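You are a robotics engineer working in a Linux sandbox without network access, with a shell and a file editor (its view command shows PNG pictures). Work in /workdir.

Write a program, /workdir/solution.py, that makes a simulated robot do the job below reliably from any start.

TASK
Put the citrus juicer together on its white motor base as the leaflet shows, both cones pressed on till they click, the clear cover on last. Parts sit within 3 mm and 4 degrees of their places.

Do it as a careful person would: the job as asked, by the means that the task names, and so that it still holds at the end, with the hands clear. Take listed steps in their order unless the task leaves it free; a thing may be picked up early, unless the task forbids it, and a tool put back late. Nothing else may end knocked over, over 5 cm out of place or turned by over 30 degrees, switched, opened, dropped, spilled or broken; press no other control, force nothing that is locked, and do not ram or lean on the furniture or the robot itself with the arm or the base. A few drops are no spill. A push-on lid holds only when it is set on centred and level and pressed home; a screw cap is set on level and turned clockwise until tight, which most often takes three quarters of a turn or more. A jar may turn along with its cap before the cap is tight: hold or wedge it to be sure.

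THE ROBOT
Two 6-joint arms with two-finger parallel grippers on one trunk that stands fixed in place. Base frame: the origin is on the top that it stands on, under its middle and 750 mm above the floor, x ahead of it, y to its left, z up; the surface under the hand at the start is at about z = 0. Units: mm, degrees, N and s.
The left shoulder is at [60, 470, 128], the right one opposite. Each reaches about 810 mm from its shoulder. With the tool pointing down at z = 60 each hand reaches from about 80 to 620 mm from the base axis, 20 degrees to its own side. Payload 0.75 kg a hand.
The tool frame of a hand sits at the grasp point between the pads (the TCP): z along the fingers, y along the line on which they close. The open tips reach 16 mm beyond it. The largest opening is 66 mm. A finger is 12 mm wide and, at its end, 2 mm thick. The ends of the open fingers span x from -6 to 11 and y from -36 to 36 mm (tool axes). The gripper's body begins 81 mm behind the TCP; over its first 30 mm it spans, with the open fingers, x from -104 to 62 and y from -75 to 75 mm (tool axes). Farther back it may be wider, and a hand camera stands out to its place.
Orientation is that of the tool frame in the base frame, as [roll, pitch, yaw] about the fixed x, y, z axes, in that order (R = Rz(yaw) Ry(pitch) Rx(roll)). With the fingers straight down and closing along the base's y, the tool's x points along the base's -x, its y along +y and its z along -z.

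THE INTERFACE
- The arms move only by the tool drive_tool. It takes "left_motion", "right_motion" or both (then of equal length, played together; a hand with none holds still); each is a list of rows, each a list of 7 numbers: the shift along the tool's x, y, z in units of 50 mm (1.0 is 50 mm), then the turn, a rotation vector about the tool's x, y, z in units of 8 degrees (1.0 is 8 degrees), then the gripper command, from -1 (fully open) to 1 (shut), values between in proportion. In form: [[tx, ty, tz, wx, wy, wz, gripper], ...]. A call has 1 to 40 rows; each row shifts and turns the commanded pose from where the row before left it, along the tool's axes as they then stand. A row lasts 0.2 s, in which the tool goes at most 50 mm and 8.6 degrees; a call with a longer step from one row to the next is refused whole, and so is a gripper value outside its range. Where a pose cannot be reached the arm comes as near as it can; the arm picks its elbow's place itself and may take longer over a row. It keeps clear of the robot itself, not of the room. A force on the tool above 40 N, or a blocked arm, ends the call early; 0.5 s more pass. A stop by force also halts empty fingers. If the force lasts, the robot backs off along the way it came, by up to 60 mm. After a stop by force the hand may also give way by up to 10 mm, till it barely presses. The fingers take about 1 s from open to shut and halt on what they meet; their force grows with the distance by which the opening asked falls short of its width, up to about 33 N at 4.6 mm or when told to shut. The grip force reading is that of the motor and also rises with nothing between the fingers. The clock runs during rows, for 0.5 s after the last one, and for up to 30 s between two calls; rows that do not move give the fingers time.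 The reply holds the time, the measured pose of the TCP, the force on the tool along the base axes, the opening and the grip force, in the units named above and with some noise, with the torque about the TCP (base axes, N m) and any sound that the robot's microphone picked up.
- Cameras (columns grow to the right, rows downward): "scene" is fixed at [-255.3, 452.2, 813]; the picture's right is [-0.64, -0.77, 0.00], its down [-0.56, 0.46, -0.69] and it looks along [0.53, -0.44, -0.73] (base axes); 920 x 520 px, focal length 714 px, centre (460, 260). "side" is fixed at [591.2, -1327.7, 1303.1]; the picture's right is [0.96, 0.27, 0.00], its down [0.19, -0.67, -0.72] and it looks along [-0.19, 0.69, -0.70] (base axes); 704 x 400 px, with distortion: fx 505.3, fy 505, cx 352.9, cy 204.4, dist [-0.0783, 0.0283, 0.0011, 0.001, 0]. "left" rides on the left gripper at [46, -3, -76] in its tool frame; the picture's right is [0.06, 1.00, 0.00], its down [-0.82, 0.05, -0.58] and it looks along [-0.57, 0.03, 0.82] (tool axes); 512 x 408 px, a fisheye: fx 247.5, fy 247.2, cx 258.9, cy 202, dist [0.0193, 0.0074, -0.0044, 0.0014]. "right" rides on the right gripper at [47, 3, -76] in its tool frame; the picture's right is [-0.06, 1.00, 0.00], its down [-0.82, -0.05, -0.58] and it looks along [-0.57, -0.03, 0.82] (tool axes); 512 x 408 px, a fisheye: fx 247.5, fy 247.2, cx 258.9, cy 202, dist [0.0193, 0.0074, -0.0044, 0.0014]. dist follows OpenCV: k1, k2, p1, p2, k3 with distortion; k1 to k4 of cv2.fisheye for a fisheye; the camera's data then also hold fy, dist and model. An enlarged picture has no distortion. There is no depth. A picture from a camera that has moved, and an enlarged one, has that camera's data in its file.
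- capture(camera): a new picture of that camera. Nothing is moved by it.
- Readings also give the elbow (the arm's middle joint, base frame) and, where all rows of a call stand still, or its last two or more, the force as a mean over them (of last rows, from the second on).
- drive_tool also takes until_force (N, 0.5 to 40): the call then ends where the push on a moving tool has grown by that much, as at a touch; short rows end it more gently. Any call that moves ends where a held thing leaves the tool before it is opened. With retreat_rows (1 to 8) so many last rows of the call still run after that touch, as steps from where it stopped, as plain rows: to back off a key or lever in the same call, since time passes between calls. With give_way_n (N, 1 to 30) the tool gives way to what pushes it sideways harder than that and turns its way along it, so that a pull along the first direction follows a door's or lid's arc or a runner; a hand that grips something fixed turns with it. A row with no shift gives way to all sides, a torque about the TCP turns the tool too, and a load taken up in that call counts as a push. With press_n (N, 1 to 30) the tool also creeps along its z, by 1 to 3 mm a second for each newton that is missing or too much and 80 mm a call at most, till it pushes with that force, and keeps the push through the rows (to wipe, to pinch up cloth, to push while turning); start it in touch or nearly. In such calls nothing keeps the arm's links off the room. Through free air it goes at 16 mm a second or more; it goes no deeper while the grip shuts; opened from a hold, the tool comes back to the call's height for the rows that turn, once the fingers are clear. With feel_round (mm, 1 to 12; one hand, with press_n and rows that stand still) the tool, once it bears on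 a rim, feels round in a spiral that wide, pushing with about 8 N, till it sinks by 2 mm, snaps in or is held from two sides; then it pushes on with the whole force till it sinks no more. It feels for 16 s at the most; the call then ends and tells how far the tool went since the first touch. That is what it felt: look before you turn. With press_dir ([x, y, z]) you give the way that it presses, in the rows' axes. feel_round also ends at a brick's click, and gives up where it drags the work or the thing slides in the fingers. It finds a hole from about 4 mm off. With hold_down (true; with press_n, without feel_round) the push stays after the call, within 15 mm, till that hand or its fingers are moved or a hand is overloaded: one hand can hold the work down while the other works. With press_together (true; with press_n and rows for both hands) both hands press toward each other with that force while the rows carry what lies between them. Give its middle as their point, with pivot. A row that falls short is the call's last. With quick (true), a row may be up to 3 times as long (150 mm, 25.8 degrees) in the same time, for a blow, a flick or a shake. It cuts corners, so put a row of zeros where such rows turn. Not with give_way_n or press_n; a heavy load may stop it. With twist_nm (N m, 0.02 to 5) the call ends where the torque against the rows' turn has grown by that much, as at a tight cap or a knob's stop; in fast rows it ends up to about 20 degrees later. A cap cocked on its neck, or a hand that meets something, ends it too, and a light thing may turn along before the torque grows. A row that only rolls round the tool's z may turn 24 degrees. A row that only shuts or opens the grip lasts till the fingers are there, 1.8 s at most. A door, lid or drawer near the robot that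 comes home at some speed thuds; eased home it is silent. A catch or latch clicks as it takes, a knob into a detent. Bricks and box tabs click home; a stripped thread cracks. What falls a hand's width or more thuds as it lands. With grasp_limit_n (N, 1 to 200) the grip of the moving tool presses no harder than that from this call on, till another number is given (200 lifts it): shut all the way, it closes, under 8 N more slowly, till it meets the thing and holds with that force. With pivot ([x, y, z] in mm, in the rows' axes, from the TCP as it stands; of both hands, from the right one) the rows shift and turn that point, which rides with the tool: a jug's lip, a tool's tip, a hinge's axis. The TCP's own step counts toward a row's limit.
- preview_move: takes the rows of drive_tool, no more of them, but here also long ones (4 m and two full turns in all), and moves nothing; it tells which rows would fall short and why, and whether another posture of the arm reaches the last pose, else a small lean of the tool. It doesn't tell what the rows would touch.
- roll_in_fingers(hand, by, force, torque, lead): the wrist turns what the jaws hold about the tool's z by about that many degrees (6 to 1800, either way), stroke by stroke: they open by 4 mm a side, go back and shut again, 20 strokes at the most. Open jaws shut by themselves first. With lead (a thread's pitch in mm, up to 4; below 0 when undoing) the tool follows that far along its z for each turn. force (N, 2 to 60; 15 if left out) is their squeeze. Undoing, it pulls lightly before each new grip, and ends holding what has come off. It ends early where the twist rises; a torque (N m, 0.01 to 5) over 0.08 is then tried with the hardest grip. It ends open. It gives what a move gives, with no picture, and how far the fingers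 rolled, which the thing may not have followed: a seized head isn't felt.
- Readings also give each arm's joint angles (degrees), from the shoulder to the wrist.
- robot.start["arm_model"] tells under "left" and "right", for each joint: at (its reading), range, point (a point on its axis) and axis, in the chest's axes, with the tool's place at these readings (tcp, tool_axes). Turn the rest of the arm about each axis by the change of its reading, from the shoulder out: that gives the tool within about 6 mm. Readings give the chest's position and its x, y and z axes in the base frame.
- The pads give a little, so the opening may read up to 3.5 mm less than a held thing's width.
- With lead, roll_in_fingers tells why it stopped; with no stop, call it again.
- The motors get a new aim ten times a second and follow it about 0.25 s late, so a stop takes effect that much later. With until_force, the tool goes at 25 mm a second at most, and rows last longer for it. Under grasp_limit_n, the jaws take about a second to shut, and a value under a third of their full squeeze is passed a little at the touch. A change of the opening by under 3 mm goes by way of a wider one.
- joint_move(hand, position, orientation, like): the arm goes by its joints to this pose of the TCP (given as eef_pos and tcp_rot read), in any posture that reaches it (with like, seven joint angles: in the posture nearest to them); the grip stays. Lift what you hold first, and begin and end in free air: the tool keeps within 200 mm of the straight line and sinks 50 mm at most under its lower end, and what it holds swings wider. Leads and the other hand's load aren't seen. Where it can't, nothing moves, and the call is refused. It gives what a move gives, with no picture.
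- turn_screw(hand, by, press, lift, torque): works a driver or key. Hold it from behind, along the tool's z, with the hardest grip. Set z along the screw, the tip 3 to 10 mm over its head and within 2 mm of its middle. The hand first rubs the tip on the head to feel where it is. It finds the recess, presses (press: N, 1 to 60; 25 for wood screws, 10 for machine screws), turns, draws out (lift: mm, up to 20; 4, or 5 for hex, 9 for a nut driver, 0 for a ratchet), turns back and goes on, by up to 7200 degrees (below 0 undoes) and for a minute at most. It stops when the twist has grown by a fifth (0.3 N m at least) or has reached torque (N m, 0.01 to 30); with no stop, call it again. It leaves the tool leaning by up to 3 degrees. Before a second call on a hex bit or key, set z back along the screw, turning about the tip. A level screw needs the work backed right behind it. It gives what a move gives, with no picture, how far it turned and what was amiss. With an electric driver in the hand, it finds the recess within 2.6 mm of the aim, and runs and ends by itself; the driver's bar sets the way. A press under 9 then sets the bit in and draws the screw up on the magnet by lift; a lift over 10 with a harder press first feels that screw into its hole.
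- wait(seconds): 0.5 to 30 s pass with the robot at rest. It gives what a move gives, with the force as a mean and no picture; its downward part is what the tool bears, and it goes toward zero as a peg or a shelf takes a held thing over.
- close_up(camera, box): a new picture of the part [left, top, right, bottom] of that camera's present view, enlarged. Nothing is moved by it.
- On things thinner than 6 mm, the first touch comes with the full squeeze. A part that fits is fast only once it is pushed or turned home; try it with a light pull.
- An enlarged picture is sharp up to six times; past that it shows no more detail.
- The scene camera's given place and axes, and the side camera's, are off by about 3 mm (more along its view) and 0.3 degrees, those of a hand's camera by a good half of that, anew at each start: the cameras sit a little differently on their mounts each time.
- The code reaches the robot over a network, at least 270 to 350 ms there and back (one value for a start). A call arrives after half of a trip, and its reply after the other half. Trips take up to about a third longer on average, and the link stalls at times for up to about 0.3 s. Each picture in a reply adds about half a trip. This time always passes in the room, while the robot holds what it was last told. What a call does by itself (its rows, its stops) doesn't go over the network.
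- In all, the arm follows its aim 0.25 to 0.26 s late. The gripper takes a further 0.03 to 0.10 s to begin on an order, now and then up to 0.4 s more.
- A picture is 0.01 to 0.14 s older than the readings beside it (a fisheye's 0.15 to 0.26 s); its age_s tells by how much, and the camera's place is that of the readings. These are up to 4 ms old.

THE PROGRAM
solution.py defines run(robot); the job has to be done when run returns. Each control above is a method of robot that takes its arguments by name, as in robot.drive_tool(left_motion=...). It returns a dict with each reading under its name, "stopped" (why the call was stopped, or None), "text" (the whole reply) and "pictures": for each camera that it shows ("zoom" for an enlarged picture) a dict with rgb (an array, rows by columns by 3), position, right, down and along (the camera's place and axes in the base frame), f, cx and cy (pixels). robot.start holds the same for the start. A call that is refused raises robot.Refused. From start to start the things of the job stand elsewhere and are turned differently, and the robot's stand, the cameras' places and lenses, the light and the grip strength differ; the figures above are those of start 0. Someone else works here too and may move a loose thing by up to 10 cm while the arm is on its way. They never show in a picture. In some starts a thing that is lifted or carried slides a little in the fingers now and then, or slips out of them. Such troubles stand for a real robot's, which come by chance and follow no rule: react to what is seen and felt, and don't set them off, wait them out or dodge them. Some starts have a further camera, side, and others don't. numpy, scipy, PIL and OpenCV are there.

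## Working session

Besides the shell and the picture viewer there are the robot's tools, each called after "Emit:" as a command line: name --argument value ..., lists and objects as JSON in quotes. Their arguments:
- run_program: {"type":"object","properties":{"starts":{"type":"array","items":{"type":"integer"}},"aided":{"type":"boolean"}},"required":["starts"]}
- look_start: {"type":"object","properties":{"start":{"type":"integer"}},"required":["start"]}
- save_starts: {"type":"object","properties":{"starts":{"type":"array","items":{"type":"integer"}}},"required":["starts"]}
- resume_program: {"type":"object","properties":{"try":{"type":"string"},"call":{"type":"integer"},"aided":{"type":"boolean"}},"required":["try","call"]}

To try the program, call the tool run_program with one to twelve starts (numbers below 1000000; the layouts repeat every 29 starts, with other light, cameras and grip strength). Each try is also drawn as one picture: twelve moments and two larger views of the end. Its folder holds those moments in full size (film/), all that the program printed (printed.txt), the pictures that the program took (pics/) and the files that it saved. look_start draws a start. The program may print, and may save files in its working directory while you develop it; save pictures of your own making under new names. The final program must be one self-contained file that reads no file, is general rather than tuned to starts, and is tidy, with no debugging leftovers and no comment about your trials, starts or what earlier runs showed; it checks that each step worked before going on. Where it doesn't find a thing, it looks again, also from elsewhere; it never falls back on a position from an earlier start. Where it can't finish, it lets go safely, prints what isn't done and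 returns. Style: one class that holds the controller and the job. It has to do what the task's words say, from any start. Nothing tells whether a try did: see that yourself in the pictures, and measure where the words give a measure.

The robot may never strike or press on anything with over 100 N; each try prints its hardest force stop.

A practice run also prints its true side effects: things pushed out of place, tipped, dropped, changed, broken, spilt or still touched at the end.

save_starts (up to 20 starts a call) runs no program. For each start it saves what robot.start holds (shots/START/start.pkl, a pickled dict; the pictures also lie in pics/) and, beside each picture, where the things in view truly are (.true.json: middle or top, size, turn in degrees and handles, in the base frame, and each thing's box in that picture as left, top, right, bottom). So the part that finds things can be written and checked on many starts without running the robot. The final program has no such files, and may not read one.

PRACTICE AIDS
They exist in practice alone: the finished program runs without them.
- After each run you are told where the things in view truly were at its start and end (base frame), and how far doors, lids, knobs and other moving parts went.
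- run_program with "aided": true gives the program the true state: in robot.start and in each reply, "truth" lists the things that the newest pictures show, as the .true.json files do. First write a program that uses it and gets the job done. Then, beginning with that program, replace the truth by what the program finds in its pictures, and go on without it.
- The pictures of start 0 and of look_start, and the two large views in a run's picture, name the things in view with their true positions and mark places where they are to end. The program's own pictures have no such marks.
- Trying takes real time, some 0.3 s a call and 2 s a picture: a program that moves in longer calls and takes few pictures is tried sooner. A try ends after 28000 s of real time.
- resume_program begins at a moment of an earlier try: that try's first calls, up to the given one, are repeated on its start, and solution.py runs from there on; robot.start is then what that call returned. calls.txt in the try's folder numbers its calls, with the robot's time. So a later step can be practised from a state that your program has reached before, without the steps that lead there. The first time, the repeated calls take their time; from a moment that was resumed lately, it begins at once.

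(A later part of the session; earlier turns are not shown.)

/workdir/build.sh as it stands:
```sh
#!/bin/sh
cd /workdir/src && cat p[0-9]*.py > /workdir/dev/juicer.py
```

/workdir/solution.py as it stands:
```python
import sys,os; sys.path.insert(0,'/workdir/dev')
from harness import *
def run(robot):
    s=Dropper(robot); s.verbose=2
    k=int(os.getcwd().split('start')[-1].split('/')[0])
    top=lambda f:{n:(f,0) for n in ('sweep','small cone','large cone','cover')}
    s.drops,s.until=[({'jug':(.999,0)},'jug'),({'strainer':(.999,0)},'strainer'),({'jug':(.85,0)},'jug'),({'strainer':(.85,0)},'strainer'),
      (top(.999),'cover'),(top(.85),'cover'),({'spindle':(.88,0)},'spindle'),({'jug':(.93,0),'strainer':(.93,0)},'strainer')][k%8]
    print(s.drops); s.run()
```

Emit:
run_program --starts '[96,97,98,99,100,101,102,103]' --aided true

```text
start 96: the program ran to its end; ended at 322 s after 154 calls; force stops 0; side effects: none; picture: runs/039_start96/film.png
truly, at the start (base frame, mm): juicer motor base middle [206.0, -41.0, 29.0], turned 179.0 degrees; drive spindle middle [322.0, -41.0, 48.0], turned 63.0 degrees; juicer jug middle [233.0, 169.0, 30.0], turned 160.0 degrees; pulp strainer middle [197.0, -205.0, 11.0], turned 101.0 degrees; pulp sweep middle [400.0, 192.0, 8.0], turned 82.0 degrees; juicer cover middle [246.0, -435.0, 40.0], turned -125.0 degrees; small juicing cone middle [376.0, -4.0, 17.0], turned -85.0 degrees; large juicing cone middle [373.0, -136.0, 24.0], turned -2.0 degrees; leaflet middle [546.0, -103.0, 133.0], turned -97.0 degrees; mill spring middle [218.0, 370.0, 8.0], turned 90.0 degrees; pepper mill knob middle [298.0, 390.0, 9.0], turned 90.0 degrees; pepper mill foot middle [213.0, 443.0, 10.0], turned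 90.0 degrees; pepper grinder ring middle [313.0, 465.0, 7.0], turned 90.0 degrees; pepper mill body middle [233.0, 530.0, 44.0], turned 90.0 degrees
truly, at the end (base frame, mm): juicer motor base middle [206.0, -41.0, 29.0], turned 179.0 degrees; drive spindle middle [206.0, -41.0, 86.0], turned 89.0 degrees; juicer jug middle [218.0, -51.0, 82.0], turned 142.0 degrees; pulp strainer middle [197.0, -205.0, 11.0], turned 101.0 degrees; pulp sweep middle [400.0, 192.0, 8.0], turned 82.0 degrees; juicer cover middle [246.0, -435.0, 40.0], turned -125.0 degrees; small juicing cone middle [376.0, -4.0, 17.0], turned -85.0 degrees; large juicing cone middle [373.0, -136.0, 24.0], turned -2.0 degrees; pepper mill body middle [233.0, 530.0, 44.0], turned 90.0 degrees; pepper grinder ring middle [313.0, 465.0, 7.0], turned 90.0 degrees; pepper mill knob middle [298.0, 390.0, 9.0], turned 90.0 degrees; pepper mill foot middle [213.0, 443.0, 10.0], turned 90.0 degrees; pepper mill head middle [333.0, 553.0, 17.0], turned -90.0 degrees; mill spring middle [218.0, 370.0, 8.0], turned 90.0 degrees; pepper grinder shaft middle [348.0, 645.0, 69.0], turned -90.0 degrees; salt grinder shaft middle [348.0, 705.0, 69.0], turned -90.0 degrees
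{'jug': (0.999, 0)}
[94 203s] !! drop jug [213.4 -36.9 153.8]
[95 205s] !! drive_tool None ['heard: thud']
[96 207s] TROUBLE dropped
  identify ('jug', (array([212.3, -42.1,  52. ]), 'err [ 7.1 -0.7  0. ] tilt 0.1/0 yaw -3')) {'centre': [218.0, -51.0, 82.0], 'tilt': 0, 'yaw': 143.0}

start 97: the program ran to its end; ended at 558 s after 273 calls; force stops 0; side effects: none; picture: runs/039_start97/film.png
truly, at the start (base frame, mm): juicer motor base middle [280.0, 4.0, 29.0], turned -86.0 degrees; drive spindle middle [382.0, -52.0, 48.0], turned 82.0 degrees; juicer jug middle [274.0, 175.0, 30.0], turned 178.0 degrees; pulp strainer middle [284.0, -194.0, 11.0], turned 2.0 degrees; pulp sweep middle [209.0, 345.0, 8.0], turned -180.0 degrees; juicer cover middle [523.0, -282.0, 40.0], turned -52.0 degrees; small juicing cone middle [399.0, -129.0, 17.0], turned -88.0 degrees; large juicing cone middle [416.0, 81.0, 24.0], turned 76.0 degrees; leaflet middle [594.0, 60.0, 133.0], turned -98.0 degrees; mill spring middle [268.0, 420.0, 8.0], turned 90.0 degrees; pepper mill knob middle [348.0, 440.0, 9.0], turned 90.0 degrees; pepper mill foot middle [263.0, 493.0, 10.0], turned 90.0 degrees; pepper grinder ring middle [363.0, 515.0, 7.0], turned 90.0 degrees; pepper mill body middle [283.0, 580.0, 44.0], turned 90.0 degrees
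truly, at the end (base frame, mm): juicer motor base middle [280.0, 4.0, 29.0], turned -86.0 degrees; drive spindle middle [280.0, 4.0, 86.0], turned 91.0 degrees; juicer jug middle [297.0, 4.0, 82.0], turned 178.0 degrees; pulp strainer middle [280.0, 5.0, 111.0], turned 29.0 degrees; pulp sweep middle [209.0, 345.0, 8.0], turned -180.0 degrees; juicer cover middle [523.0, -282.0, 40.0], turned -52.0 degrees; small juicing cone middle [399.0, -129.0, 17.0], turned -88.0 degrees; large juicing cone middle [416.0, 81.0, 24.0], turned 76.0 degrees; mill spring middle [268.0, 420.0, 8.0], turned 90.0 degrees; pepper mill knob middle [348.0, 440.0, 9.0], turned 90.0 degrees; pepper mill body middle [283.0, 580.0, 44.0], turned 90.0 degrees; pepper mill foot middle [263.0, 493.0, 10.0], turned 90.0 degrees; pepper grinder ring middle [363.0, 515.0, 7.0], turned 90.0 degrees; pepper mill head middle [383.0, 603.0, 17.0], turned -90.0 degrees; spinach cannelloni middle [212.0, -672.0, 22.0], turned -91.0 degrees; pepper grinder shaft middle [398.0, 695.0, 69.0], turned -90.0 degrees
{'strainer': (0.999, 0)}
[153 294s] TROUBLE the strainer is no longer where it stood
  identify ('strainer', (array([ 319.5, -264.8,   -0. ]), 'err [ 5.5 -0.8 -0. ] tilt 0.0/0')) {'centre': [314.0, -264.0, 11.0], 'tilt': 0, 'yaw': 3.0}
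[192 377s] !! drop strainer [286.2   1.1 152.6]
[194 381s] TROUBLE dropped
  identify ('strainer', (array([283.9,   2.7,  -0. ]), 'err [   3.9   -0.3 -100. ] tilt 0.0/0')) {'centre': [280.0, 3.0, 111.0], 'tilt': 0, 'yaw': 32.0}
[217 427s] TROUBLE no hand can bring the strainer to its place
  identify ('strainer', (array([285. ,   3. , 100.5]), 'err [ 5.  -0.   0.5] tilt 0.3/0')) {'centre': [280.0, 3.0, 111.0], 'tilt': 0, 'yaw': 32.0}

start 98: the program ran to its end; ended at 1349 s after 677 calls; force stops 0; side effects: none; picture: runs/039_start98/film.png
truly, at the start (base frame, mm): juicer motor base middle [260.0, 5.0, 29.0], turned -92.0 degrees; drive spindle middle [432.0, 41.0, 48.0], turned 108.0 degrees; juicer jug middle [133.0, 202.0, 30.0], turned -86.0 degrees; pulp strainer middle [222.0, -218.0, 11.0], turned 44.0 degrees; pulp sweep middle [524.0, 349.0, 8.0], turned 108.0 degrees; juicer cover middle [464.0, -405.0, 40.0], turned 118.0 degrees; small juicing cone middle [393.0, -149.0, 17.0], turned -151.0 degrees; large juicing cone middle [333.0, 185.0, 24.0], turned 84.0 degrees; leaflet middle [583.0, -65.0, 133.0], turned -89.0 degrees; mill spring middle [268.0, 420.0, 8.0], turned 90.0 degrees; pepper mill knob middle [348.0, 440.0, 9.0], turned 90.0 degrees; pepper mill foot middle [263.0, 493.0, 10.0], turned 90.0 degrees; pepper grinder ring middle [363.0, 515.0, 7.0], turned 90.0 degrees; pepper mill body middle [283.0, 580.0, 44.0], turned 90.0 degrees; pepper mill head middle [383.0, 603.0, 17.0], turned -90.0 degrees
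truly, at the end (base frame, mm): juicer motor base middle [260.0, 5.0, 29.0], turned -92.0 degrees; drive spindle middle [265.0, 0.0, 88.0], turned 101.0 degrees; juicer jug middle [253.0, 52.0, 105.0], turned -67.0 degrees; pulp strainer middle [222.0, -218.0, 11.0], turned 44.0 degrees; pulp sweep middle [524.0, 349.0, 8.0], turned 108.0 degrees; juicer cover middle [464.0, -405.0, 40.0], turned 118.0 degrees; small juicing cone middle [393.0, -149.0, 17.0], turned -151.0 degrees; large juicing cone middle [333.0, 185.0, 24.0], turned 84.0 degrees; pepper mill knob middle [348.0, 440.0, 9.0], turned 90.0 degrees; mill spring middle [268.0, 420.0, 8.0], turned 90.0 degrees; pepper mill body middle [283.0, 580.0, 44.0], turned 90.0 degrees; pepper mill foot middle [263.0, 493.0, 10.0], turned 90.0 degrees; pepper grinder ring middle [363.0, 515.0, 7.0], turned 90.0 degrees; pepper mill head middle [383.0, 603.0, 17.0], turned -90.0 degrees; pepper grinder shaft middle [398.0, 695.0, 69.0], turned -90.0 degrees; spinach cannelloni middle [212.0, -672.0, 22.0], turned -91.0 degrees
ne) {'centre': [253.0, 52.0, 105.0], 'tilt': 55, 'yaw': -67.0}
[197 390s] TROUBLE the jug is not to be found
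  identify ('jug', None) {'centre': [253.0, 52.0, 105.0], 'tilt': 55, 'yaw': -67.0}
  identify ('jug', None) {'centre': [253.0, 52.0, 105.0], 'tilt': 55, 'yaw': -67.0}
  identify ('jug', None) {'centre': [253.0, 52.0, 105.0], 'tilt': 55, 'yaw': -67.0}
  identify ('jug', None) {'centre': [253.0, 52.0, 105.0], 'tilt': 55, 'yaw': -67.0}
[277 553s] TROUBLE the jug is not to be found
  identify ('jug', None) {'centre': [253.0, 52.0, 105.0], 'tilt': 55, 'yaw': -67.0}
  identify ('jug', None) {'centre': [253.0, 52.0, 105.0], 'tilt': 55, 'yaw': -67.0}
  identify ('jug', None) {'centre': [253.0, 52.0, 105.0], 'tilt': 55, 'yaw': -67.0}
  identify ('jug', None) {'centre': [253.0, 52.0, 105.0], 'tilt': 55, 'yaw': -67.0}
[357 715s] TROUBLE the jug is not to be found
  identify ('jug', None) {'centre': [253.0, 52.0, 105.0], 'tilt': 55, 'yaw': -67.0}
  identify ('jug', None) {'centre': [253.0, 52.0, 105.0], 'tilt': 55, 'yaw': -67.0}
  identify ('jug', None) {'centre': [253.0, 52.0, 105.0], 'tilt': 55, 'yaw': -67.0}
  identify ('jug', None) {'centre': [253.0, 52.0, 105.0], 'tilt': 55, 'yaw': -67.0}
[437 875s] TROUBLE the jug is not to be found
  identify ('jug', None) {'centre': [253.0, 52.0, 105.0], 'tilt': 55, 'yaw': -67.0}
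  identify ('jug', None) {'centre': [253.0, 52.0, 105.0], 'tilt': 55, 'yaw': -67.0}
  identify ('jug', None) {'centre': [253.0, 52.0, 105.0], 'tilt': 55, 'yaw': -67.0}
  identify ('jug', None) {'centre': [253.0, 52.0, 105.0], 'tilt': 55, 'yaw': -67.0}
[517 1030s] TROUBLE the jug is not to be found
  identify ('jug', None) {'centre': [253.0, 52.0, 105.0], 'tilt': 55, 'yaw': -67.0}
  identify ('jug', None) {'centre': [253.0, 52.0, 105.0], 'tilt': 55, 'yaw': -67.0}
  identify ('jug', None) {'centre': [253.0, 52.0, 105.0], 'tilt': 55, 'yaw': -67.0}
  identify ('jug', None) {'centre': [253.0, 52.0, 105.0], 'tilt': 55, 'yaw': -67.0}
[597 1188s] TROUBLE the jug is not to be found
  identify ('jug', None) {'centre': [253.0, 52.0, 105.0], 'tilt': 55, 'yaw': -67.0}
  identify ('jug', None) {'centre': [253.0, 52.0, 105.0], 'tilt': 55, 'yaw': -67.0}
  identify ('jug', None) {'centre': [253.0, 52.0, 105.0], 'tilt': 55, 'yaw': -67.0}
  identify ('jug', None) {'centre': [253.0, 52.0, 105.0], 'tilt': 55, 'yaw': -67.0}
[677 1348s] TROUBLE the jug is not to be found
Not in place: jug, strainer, sweep, small cone, large cone, cover; the jug could not be put on.

start 99: the program ran to its end; ended at 448 s after 234 calls; force stops 0; side effects: none; picture: runs/039_start99/film.png
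truly, at the start (base frame, mm): juicer motor base middle [204.0, -60.0, 29.0], turned -175.0 degrees; drive spindle middle [326.0, -53.0, 48.0], turned 105.0 degrees; juicer jug middle [304.0, 139.0, 30.0], turned -172.0 degrees; pulp strainer middle [183.0, -222.0, 11.0], turned 95.0 degrees; pulp sweep middle [295.0, 286.0, 8.0], turned 174.0 degrees; juicer cover middle [295.0, -457.0, 40.0], turned 128.0 degrees; small juicing cone middle [364.0, -168.0, 17.0], turned 5.0 degrees; large juicing cone middle [365.0, 16.0, 24.0], turned 103.0 degrees; leaflet middle [528.0, -158.0, 133.0], turned -91.0 degrees; mill spring middle [218.0, 370.0, 8.0], turned 90.0 degrees; pepper mill knob middle [298.0, 390.0, 9.0], turned 90.0 degrees; pepper mill foot middle [213.0, 443.0, 10.0], turned 90.0 degrees; pepper grinder ring middle [313.0, 465.0, 7.0], turned 90.0 degrees; pepper mill body middle [233.0, 530.0, 44.0], turned 90.0 degrees; pepper mill head middle [333.0, 553.0, 17.0], turned -90.0 degrees
truly, at the end (base frame, mm): juicer motor base middle [204.0, -60.0, 29.0], turned -175.0 degrees; drive spindle middle [205.0, -60.0, 86.0], turned 116.0 degrees; juicer jug middle [220.0, -65.0, 82.0], turned 162.0 degrees; pulp strainer middle [205.0, -61.0, 111.0], turned 80.0 degrees; pulp sweep middle [295.0, 286.0, 8.0], turned 174.0 degrees; juicer cover middle [295.0, -457.0, 40.0], turned 128.0 degrees; small juicing cone middle [364.0, -168.0, 17.0], turned 5.0 degrees; large juicing cone middle [365.0, 16.0, 24.0], turned 103.0 degrees; pepper mill body middle [233.0, 530.0, 44.0], turned 90.0 degrees; pepper grinder ring middle [313.0, 465.0, 7.0], turned 90.0 degrees; pepper mill knob middle [298.0, 390.0, 9.0], turned 90.0 degrees; pepper mill head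 middle [333.0, 553.0, 17.0], turned -90.0 degrees; pepper mill foot middle [213.0, 443.0, 10.0], turned 90.0 degrees; mill spring middle [218.0, 370.0, 8.0], turned 90.0 degrees; pepper grinder shaft middle [348.0, 645.0, 69.0], turned -90.0 degrees; salt grinder shaft middle [348.0, 705.0, 69.0], turned -90.0 degrees
{'strainer': (0.85, 0)}
[166 317s] !! drop strainer [199.5 -66.1 179.7]
[168 320s] TROUBLE dropped
  identify ('strainer', (array([201.4, -59.9,  99.9]), 'err [-3.6  1.1 -0.1] tilt 0.3/0')) {'centre': [205.0, -61.0, 111.0], 'tilt': 0, 'yaw': 80.0}

start 100: the program ran to its end; ended at 1145 s after 610 calls; force stops 0; side effects: none; picture: runs/039_start100/film.png
truly, at the start (base frame, mm): juicer motor base middle [217.0, -45.0, 29.0], turned -96.0 degrees; drive spindle middle [334.0, -34.0, 48.0], turned 59.0 degrees; juicer jug middle [229.0, 166.0, 30.0], turned 87.0 degrees; pulp strainer middle [155.0, -240.0, 11.0], turned -53.0 degrees; pulp sweep middle [543.0, 243.0, 8.0], turned -36.0 degrees; juicer cover middle [282.0, -436.0, 40.0], turned 10.0 degrees; small juicing cone middle [356.0, -220.0, 17.0], turned -119.0 degrees; large juicing cone middle [358.0, 49.0, 24.0], turned 63.0 degrees; leaflet middle [545.0, -111.0, 133.0], turned -96.0 degrees; mill spring middle [218.0, 370.0, 8.0], turned 90.0 degrees; pepper mill knob middle [298.0, 390.0, 9.0], turned 90.0 degrees; pepper mill foot middle [213.0, 443.0, 10.0], turned 90.0 degrees; pepper grinder ring middle [313.0, 465.0, 7.0], turned 90.0 degrees; pepper mill body middle [233.0, 530.0, 44.0], turned 90.0 degrees; pepper mill head middle [333.0, 553.0, 17.0], turned -90.0 degrees
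truly, at the end (base frame, mm): juicer motor base middle [217.0, -45.0, 29.0], turned -96.0 degrees; drive spindle middle [217.0, -46.0, 86.0], turned 68.0 degrees; juicer jug middle [213.0, -61.0, 82.0], turned 73.0 degrees; pulp strainer middle [218.0, -47.0, 111.0], turned -52.0 degrees; pulp sweep middle [220.0, -58.0, 112.0], turned -75.0 degrees; juicer cover middle [217.0, -47.0, 156.0], turned 60.0 degrees; small juicing cone middle [217.0, -46.0, 139.0], turned 45.0 degrees; large juicing cone middle [217.0, -46.0, 149.0], turned 40.0 degrees; pepper mill body middle [233.0, 530.0, 44.0], turned 90.0 degrees; pepper grinder ring middle [313.0, 465.0, 7.0], turned 90.0 degrees; pepper mill knob middle [298.0, 390.0, 9.0], turned 90.0 degrees; pepper mill head middle [333.0, 553.0, 17.0], turned -90.0 degrees; pepper mill foot middle [213.0, 443.0, 10.0], turned 90.0 degrees; mill spring middle [218.0, 370.0, 8.0], turned 90.0 degrees; pepper grinder shaft middle [348.0, 645.0, 69.0], turned -90.0 degrees; salt grinder shaft middle [348.0, 705.0, 69.0], turned -90.0 degrees
{'sweep': (0.999, 0), 'small cone': (0.999, 0), 'large cone': (0.999, 0), 'cover': (0.999, 0)}
[199 378s] !! drop sweep [223.  -44.9 157. ]
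[201 381s] TROUBLE dropped
  identify ('sweep', (array([219.5, -46.1, 104.6]), 'err [2.2 0.3 0.6] tilt 0.7/0 yaw -0')) {'centre': [220.0, -58.0, 112.0], 'tilt': 0, 'yaw': -77.0}
[286 543s] !! drop small cone [223.2 -50.2 153.1]
[288 547s] TROUBLE dropped
  identify ('small cone', (array([259.3, -42.7, 128.6]), 'err [12.3 12.3 36.6] tilt 118.1/118')) {'centre': [247.0, -55.0, 120.0], 'tilt': 118, 'yaw': 144.0}
[355 692s] !! drive_tool None ['heard: snap']
[389 758s] !! drop large cone [223.  -43.8 177. ]
[391 761s] TROUBLE dropped
  identify ('large cone', (array([219.6, -45.6, 125. ]), 'err [ 2.6  0.4 -1. ] tilt 0.6/0')) {'centre': [217.0, -46.0, 150.0], 'tilt': 0, 'yaw': 40.0}
[451 870s] !! drive_tool None ['heard: snap']
[471 901s] TROUBLE the cover is no longer where it stood
  identify ('cover', (array([ 270.6, -342.8,   -0. ]), 'err [ 4.6  0.2 -0. ] tilt 0.0/0')) {'centre': [266.0, -343.0, 40.0], 'tilt': 0, 'yaw': 10.0}
[510 977s] !! drop cover [223.1 -50.  191.6]
[512 980s] TROUBLE dropped
  identify ('cover', (array([224.5, -54.4, 118.3]), 'err [1.5 3.6 7.3] tilt 4.3/6')) {'centre': [223.0, -58.0, 159.0], 'tilt': 6, 'yaw': 46.0}

start 101: the program ran to its end; ended at 1058 s after 488 calls; force stops 0; side effects: none; picture: runs/039_start101/film.png
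truly, at the start (base frame, mm): juicer motor base middle [186.0, -2.0, 29.0], turned -85.0 degrees; drive spindle middle [314.0, -36.0, 48.0], turned 58.0 degrees; juicer jug middle [255.0, 170.0, 30.0], turned -174.0 degrees; pulp strainer middle [158.0, -185.0, 11.0], turned 97.0 degrees; pulp sweep middle [395.0, 334.0, 8.0], turned -99.0 degrees; juicer cover middle [246.0, -372.0, 40.0], turned 73.0 degrees; small juicing cone middle [401.0, -286.0, 17.0], turned -94.0 degrees; large juicing cone middle [425.0, 75.0, 24.0], turned 89.0 degrees; leaflet middle [591.0, 25.0, 133.0], turned -94.0 degrees; mill spring middle [268.0, 420.0, 8.0], turned 90.0 degrees; pepper mill knob middle [348.0, 440.0, 9.0], turned 90.0 degrees; pepper mill foot middle [263.0, 493.0, 10.0], turned 90.0 degrees; pepper grinder ring middle [363.0, 515.0, 7.0], turned 90.0 degrees
truly, at the end (base frame, mm): juicer motor base middle [186.0, -2.0, 29.0], turned -85.0 degrees; drive spindle middle [187.0, -2.0, 87.0], turned 86.0 degrees; juicer jug middle [203.0, -3.0, 82.0], turned 172.0 degrees; pulp strainer middle [188.0, -1.0, 111.0], turned 102.0 degrees; pulp sweep middle [217.0, 21.0, 123.0], turned 176.0 degrees; juicer cover middle [246.0, -372.0, 40.0], turned 73.0 degrees; small juicing cone middle [401.0, -286.0, 17.0], turned -94.0 degrees; large juicing cone middle [425.0, 75.0, 24.0], turned 89.0 degrees; pepper mill knob middle [348.0, 440.0, 9.0], turned 90.0 degrees; mill spring middle [268.0, 420.0, 8.0], turned 90.0 degrees; pepper mill body middle [283.0, 580.0, 44.0], turned 90.0 degrees; pepper mill foot middle [263.0, 493.0, 10.0], turned 90.0 degrees; pepper grinder ring middle [363.0, 515.0, 7.0], turned 90.0 degrees; pepper mill head middle [383.0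, 603.0, 17.0], turned -90.0 degrees; spinach cannelloni middle [212.0, -672.0, 22.0], turned -91.0 degrees; pepper grinder shaft middle [398.0, 695.0, 69.0], turned -90.0 degrees
{'sweep': (0.85, 0), 'small cone': (0.85, 0), 'large cone': (0.85, 0), 'cover': (0.85, 0)}
[204 394s] !! drop sweep [232.5  28.8 155.6]
[206 398s] TROUBLE dropped
  identify ('sweep', (array([223.9,  36.3, 104.3]), 'err [ 3.9 13.9  3.3] tilt 1.7/17 yaw 3')) {'centre': [208.0, 23.0, 123.0], 'tilt': 17, 'yaw': 177.0}
[235 468s] TROUBLE the sweep is no longer where it stood
  identify ('sweep', (array([221.9,  11.4, 104.5]), 'err [  2.  -10.9   3.5] tilt 1.3/17 yaw -1')) {'centre': [208.0, 23.0, 123.0], 'tilt': 17, 'yaw': 177.0}
[272 553s] TROUBLE the sweep is not between the fingers
  identify ('sweep', (array([231.9,  35.1, 105. ]), 'err [ 1.9 13.9  4. ] tilt 1.2/18 yaw 4')) {'centre': [218.0, 22.0, 123.0], 'tilt': 18, 'yaw': 176.0}
[300 627s] TROUBLE the sweep is no longer where it stood
  identify ('sweep', (array([232.3,  35.2, 105.1]), 'err [ 2.3 14.1  4.1] tilt 1.4/18 yaw 3')) {'centre': [218.0, 22.0, 123.0], 'tilt': 18, 'yaw': 176.0}
[324 688s] TROUBLE the sweep is no longer where it stood
  identify ('sweep', (array([233.7,  10. , 104.4]), 'err [  3.7 -11.1   3.4] tilt 0.3/18 yaw 19')) {'centre': [218.0, 22.0, 123.0], 'tilt': 18, 'yaw': 176.0}
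[349 752s] TROUBLE the sweep is no longer where it stood
  identify ('sweep', None) {'centre': [218.0, 22.0, 123.0], 'tilt': 18, 'yaw': 176.0}
  identify ('sweep', None) {'centre': [218.0, 22.0, 123.0], 'tilt': 18, 'yaw': 176.0}
  identify ('sweep', (array([233.2,  29.5, 104.5]), 'err [3.2 8.3 3.5] tilt 0.9/18 yaw 10')) {'centre': [218.0, 22.0, 123.0], 'tilt': 18, 'yaw': 176.0}
[413 893s] TROUBLE the sweep is no longer where it stood
  identify ('sweep', None) {'centre': [218.0, 22.0, 123.0], 'tilt': 18, 'yaw': 176.0}
  identify ('sweep', None) {'centre': [218.0, 22.0, 123.0], 'tilt': 18, 'yaw': 176.0}
  identify ('sweep', (array([233.8,  14.6, 104.6]), 'err [ 3.8 -6.6  3.6] tilt 0.4/18 yaw 5')) {'centre': [218.0, 22.0, 123.0], 'tilt': 18, 'yaw': 176.0}
[486 1050s] TROUBLE the fingers meet something on the way to the sweep
Not in place: sweep, small cone, large cone, cover; the sweep could not be put on.

start 102: the program ran to its end; ended at 439 s after 211 calls; force stops 0; side effects: none; picture: runs/039_start102/film.png
truly, at the start (base frame, mm): juicer motor base middle [262.0, -67.0, 29.0], turned -83.0 degrees; drive spindle middle [421.0, -35.0, 48.0], turned 54.0 degrees; juicer jug middle [256.0, 94.0, 30.0], turned 177.0 degrees; pulp strainer middle [199.0, -244.0, 11.0], turned 163.0 degrees; pulp sweep middle [408.0, 264.0, 8.0], turned -87.0 degrees; juicer cover middle [510.0, -430.0, 40.0], turned -133.0 degrees; small juicing cone middle [270.0, -402.0, 17.0], turned 122.0 degrees; large juicing cone middle [411.0, 45.0, 24.0], turned 107.0 degrees; leaflet middle [585.0, -63.0, 133.0], turned -93.0 degrees; mill spring middle [268.0, 370.0, 8.0], turned 90.0 degrees; pepper mill knob middle [348.0, 390.0, 9.0], turned 90.0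 degrees; pepper mill foot middle [263.0, 443.0, 10.0], turned 90.0 degrees; pepper grinder ring middle [363.0, 465.0, 7.0], turned 90.0 degrees
truly, at the end (base frame, mm): juicer motor base middle [262.0, -67.0, 29.0], turned -83.0 degrees; drive spindle middle [262.0, -67.0, 86.0], turned 87.0 degrees; juicer jug middle [256.0, 94.0, 30.0], turned 177.0 degrees; pulp strainer middle [199.0, -244.0, 11.0], turned 163.0 degrees; pulp sweep middle [408.0, 264.0, 8.0], turned -87.0 degrees; juicer cover middle [510.0, -430.0, 40.0], turned -133.0 degrees; small juicing cone middle [270.0, -402.0, 17.0], turned 122.0 degrees; large juicing cone middle [411.0, 45.0, 24.0], turned 107.0 degrees; pepper mill body middle [283.0, 530.0, 44.0], turned 90.0 degrees; pepper mill knob middle [348.0, 390.0, 9.0], turned 90.0 degrees; pepper mill foot middle [263.0, 443.0, 10.0], turned 90.0 degrees; pepper grinder ring middle [363.0, 465.0, 7.0], turned 90.0 degrees; mill spring middle [268.0, 370.0, 8.0], turned 90.0 degrees; pepper mill head middle [383.0, 553.0, 17.0], turned -90.0 degrees; pepper grinder shaft middle [398.0, 645.0, 69.0], turned -90.0 degrees; mill caddy middle [289.0, 675.0, 9.0], turned -90.0 degrees
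{'spindle': (0.88, 0)}
[63 135s] !! drop spindle [261.7 -64.9 105.3]
[65 139s] TROUBLE dropped
  identify ('spindle', None) {'centre': [328.0, -38.0, 63.0], 'tilt': 90, 'yaw': -81.0}
  identify ('spindle', (array([283. , -42.8,  64.2]), 'err [-45.   -4.8  17.2] tilt 94.1/90')) {'centre': [328.0, -38.0, 63.0], 'tilt': 90, 'yaw': -81.0}

start 103: the program ran to its end; ended at 1324 s after 659 calls; force stops 0; side effects: none; picture: runs/039_start103/film.png
truly, at the start (base frame, mm): juicer motor base middle [258.0, -36.0, 29.0], turned 6.0 degrees; drive spindle middle [373.0, 15.0, 48.0], turned 77.0 degrees; juicer jug middle [233.0, 153.0, 30.0], turned -149.0 degrees; pulp strainer middle [145.0, -214.0, 11.0], turned 69.0 degrees; pulp sweep middle [342.0, 326.0, 8.0], turned -90.0 degrees; juicer cover middle [398.0, -412.0, 40.0], turned 171.0 degrees; small juicing cone middle [326.0, -200.0, 17.0], turned -91.0 degrees; large juicing cone middle [499.0, 300.0, 24.0], turned 92.0 degrees; leaflet middle [580.0, -16.0, 133.0], turned -89.0 degrees; mill spring middle [268.0, 420.0, 8.0], turned 90.0 degrees; pepper mill knob middle [348.0, 440.0, 9.0], turned 90.0 degrees; pepper mill foot middle [263.0, 493.0, 10.0], turned 90.0 degrees; pepper grinder ring middle [363.0, 515.0, 7.0], turned 90.0 degrees; pepper mill body middle [283.0, 580.0, 44.0], turned 90.0 degrees; pepper mill head middle [383.0, 603.0, 17.0], turned -90.0 degrees
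truly, at the end (base frame, mm): juicer motor base middle [258.0, -36.0, 29.0], turned 6.0 degrees; drive spindle middle [260.0, -41.0, 87.0], turned 64.0 degrees; juicer jug middle [289.0, 3.0, 105.0], turned -105.0 degrees; pulp strainer middle [145.0, -214.0, 11.0], turned 69.0 degrees; pulp sweep middle [342.0, 326.0, 8.0], turned -90.0 degrees; juicer cover middle [398.0, -412.0, 40.0], turned 171.0 degrees; small juicing cone middle [326.0, -200.0, 17.0], turned -91.0 degrees; large juicing cone middle [499.0, 300.0, 24.0], turned 92.0 degrees; pepper mill knob middle [348.0, 440.0, 9.0], turned 90.0 degrees; mill spring middle [268.0, 420.0, 8.0], turned 90.0 degrees; pepper mill body middle [283.0, 580.0, 44.0], turned 90.0 degrees; pepper mill foot middle [263.0, 493.0, 10.0], turned 90.0 degrees; pepper grinder ring middle [363.0, 515.0, 7.0], turned 90.0 degrees; pepper mill head middle [383.0, 603.0, 17.0], turned -90.0 degrees; pepper grinder shaft middle [398.0, 695.0, 69.0], turned -90.0 degrees; spinach cannelloni middle [212.0, -672.0, 22.0], turned -91.0 degrees
ne) {'centre': [289.0, 3.0, 105.0], 'tilt': 59, 'yaw': -105.0}
[179 369s] TROUBLE the jug is not to be found
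  identify ('jug', None) {'centre': [289.0, 3.0, 105.0], 'tilt': 59, 'yaw': -105.0}
  identify ('jug', None) {'centre': [289.0, 3.0, 105.0], 'tilt': 59, 'yaw': -105.0}
  identify ('jug', None) {'centre': [289.0, 3.0, 105.0], 'tilt': 59, 'yaw': -105.0}
  identify ('jug', None) {'centre': [289.0, 3.0, 105.0], 'tilt': 59, 'yaw': -105.0}
[259 532s] TROUBLE the jug is not to be found
  identify ('jug', None) {'centre': [289.0, 3.0, 105.0], 'tilt': 59, 'yaw': -105.0}
  identify ('jug', None) {'centre': [289.0, 3.0, 105.0], 'tilt': 59, 'yaw': -105.0}
  identify ('jug', None) {'centre': [289.0, 3.0, 105.0], 'tilt': 59, 'yaw': -105.0}
  identify ('jug', None) {'centre': [289.0, 3.0, 105.0], 'tilt': 59, 'yaw': -105.0}
[339 692s] TROUBLE the jug is not to be found
  identify ('jug', None) {'centre': [289.0, 3.0, 105.0], 'tilt': 59, 'yaw': -105.0}
  identify ('jug', None) {'centre': [289.0, 3.0, 105.0], 'tilt': 59, 'yaw': -105.0}
  identify ('jug', None) {'centre': [289.0, 3.0, 105.0], 'tilt': 59, 'yaw': -105.0}
  identify ('jug', None) {'centre': [289.0, 3.0, 105.0], 'tilt': 59, 'yaw': -105.0}
[419 854s] TROUBLE the jug is not to be found
  identify ('jug', None) {'centre': [289.0, 3.0, 105.0], 'tilt': 59, 'yaw': -105.0}
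  identify ('jug', None) {'centre': [289.0, 3.0, 105.0], 'tilt': 59, 'yaw': -105.0}
  identify ('jug', None) {'centre': [289.0, 3.0, 105.0], 'tilt': 59, 'yaw': -105.0}
  identify ('jug', None) {'centre': [289.0, 3.0, 105.0], 'tilt': 59, 'yaw': -105.0}
[499 1009s] TROUBLE the jug is not to be found
  identify ('jug', None) {'centre': [289.0, 3.0, 105.0], 'tilt': 59, 'yaw': -105.0}
  identify ('jug', None) {'centre': [289.0, 3.0, 105.0], 'tilt': 59, 'yaw': -105.0}
  identify ('jug', None) {'centre': [289.0, 3.0, 105.0], 'tilt': 59, 'yaw': -105.0}
  identify ('jug', None) {'centre': [289.0, 3.0, 105.0], 'tilt': 59, 'yaw': -105.0}
[579 1166s] TROUBLE the jug is not to be found
  identify ('jug', None) {'centre': [289.0, 3.0, 105.0], 'tilt': 59, 'yaw': -105.0}
  identify ('jug', None) {'centre': [289.0, 3.0, 105.0], 'tilt': 59, 'yaw': -105.0}
  identify ('jug', None) {'centre': [289.0, 3.0, 105.0], 'tilt': 59, 'yaw': -105.0}
  identify ('jug', None) {'centre': [289.0, 3.0, 105.0], 'tilt': 59, 'yaw': -105.0}
[659 1324s] TROUBLE the jug is not to be found
Not in place: jug, strainer, sweep, small cone, large cone, cover; the jug could not be put on.
```

```bash
cd /workdir && ./build.sh && cp dev/juicer.py solution.py && diff solution.py bak/solution_v2.py; cp solution.py bak/solution_v3.py; awk 'length>120' solution.py
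```

```text
923c923
<         leans = [-20, -10, 0, 10, 17, 24, 30, 36] if upright(part.pose) else [*range(-82, -30, 7), *range(33, 97, 7)]
---
>         leans = [-20, -10, 0, 10, 17, 24, 30, 36] if upright(part.pose) else [*range(-82, -30, 7), *range(33, 90, 7)]
```

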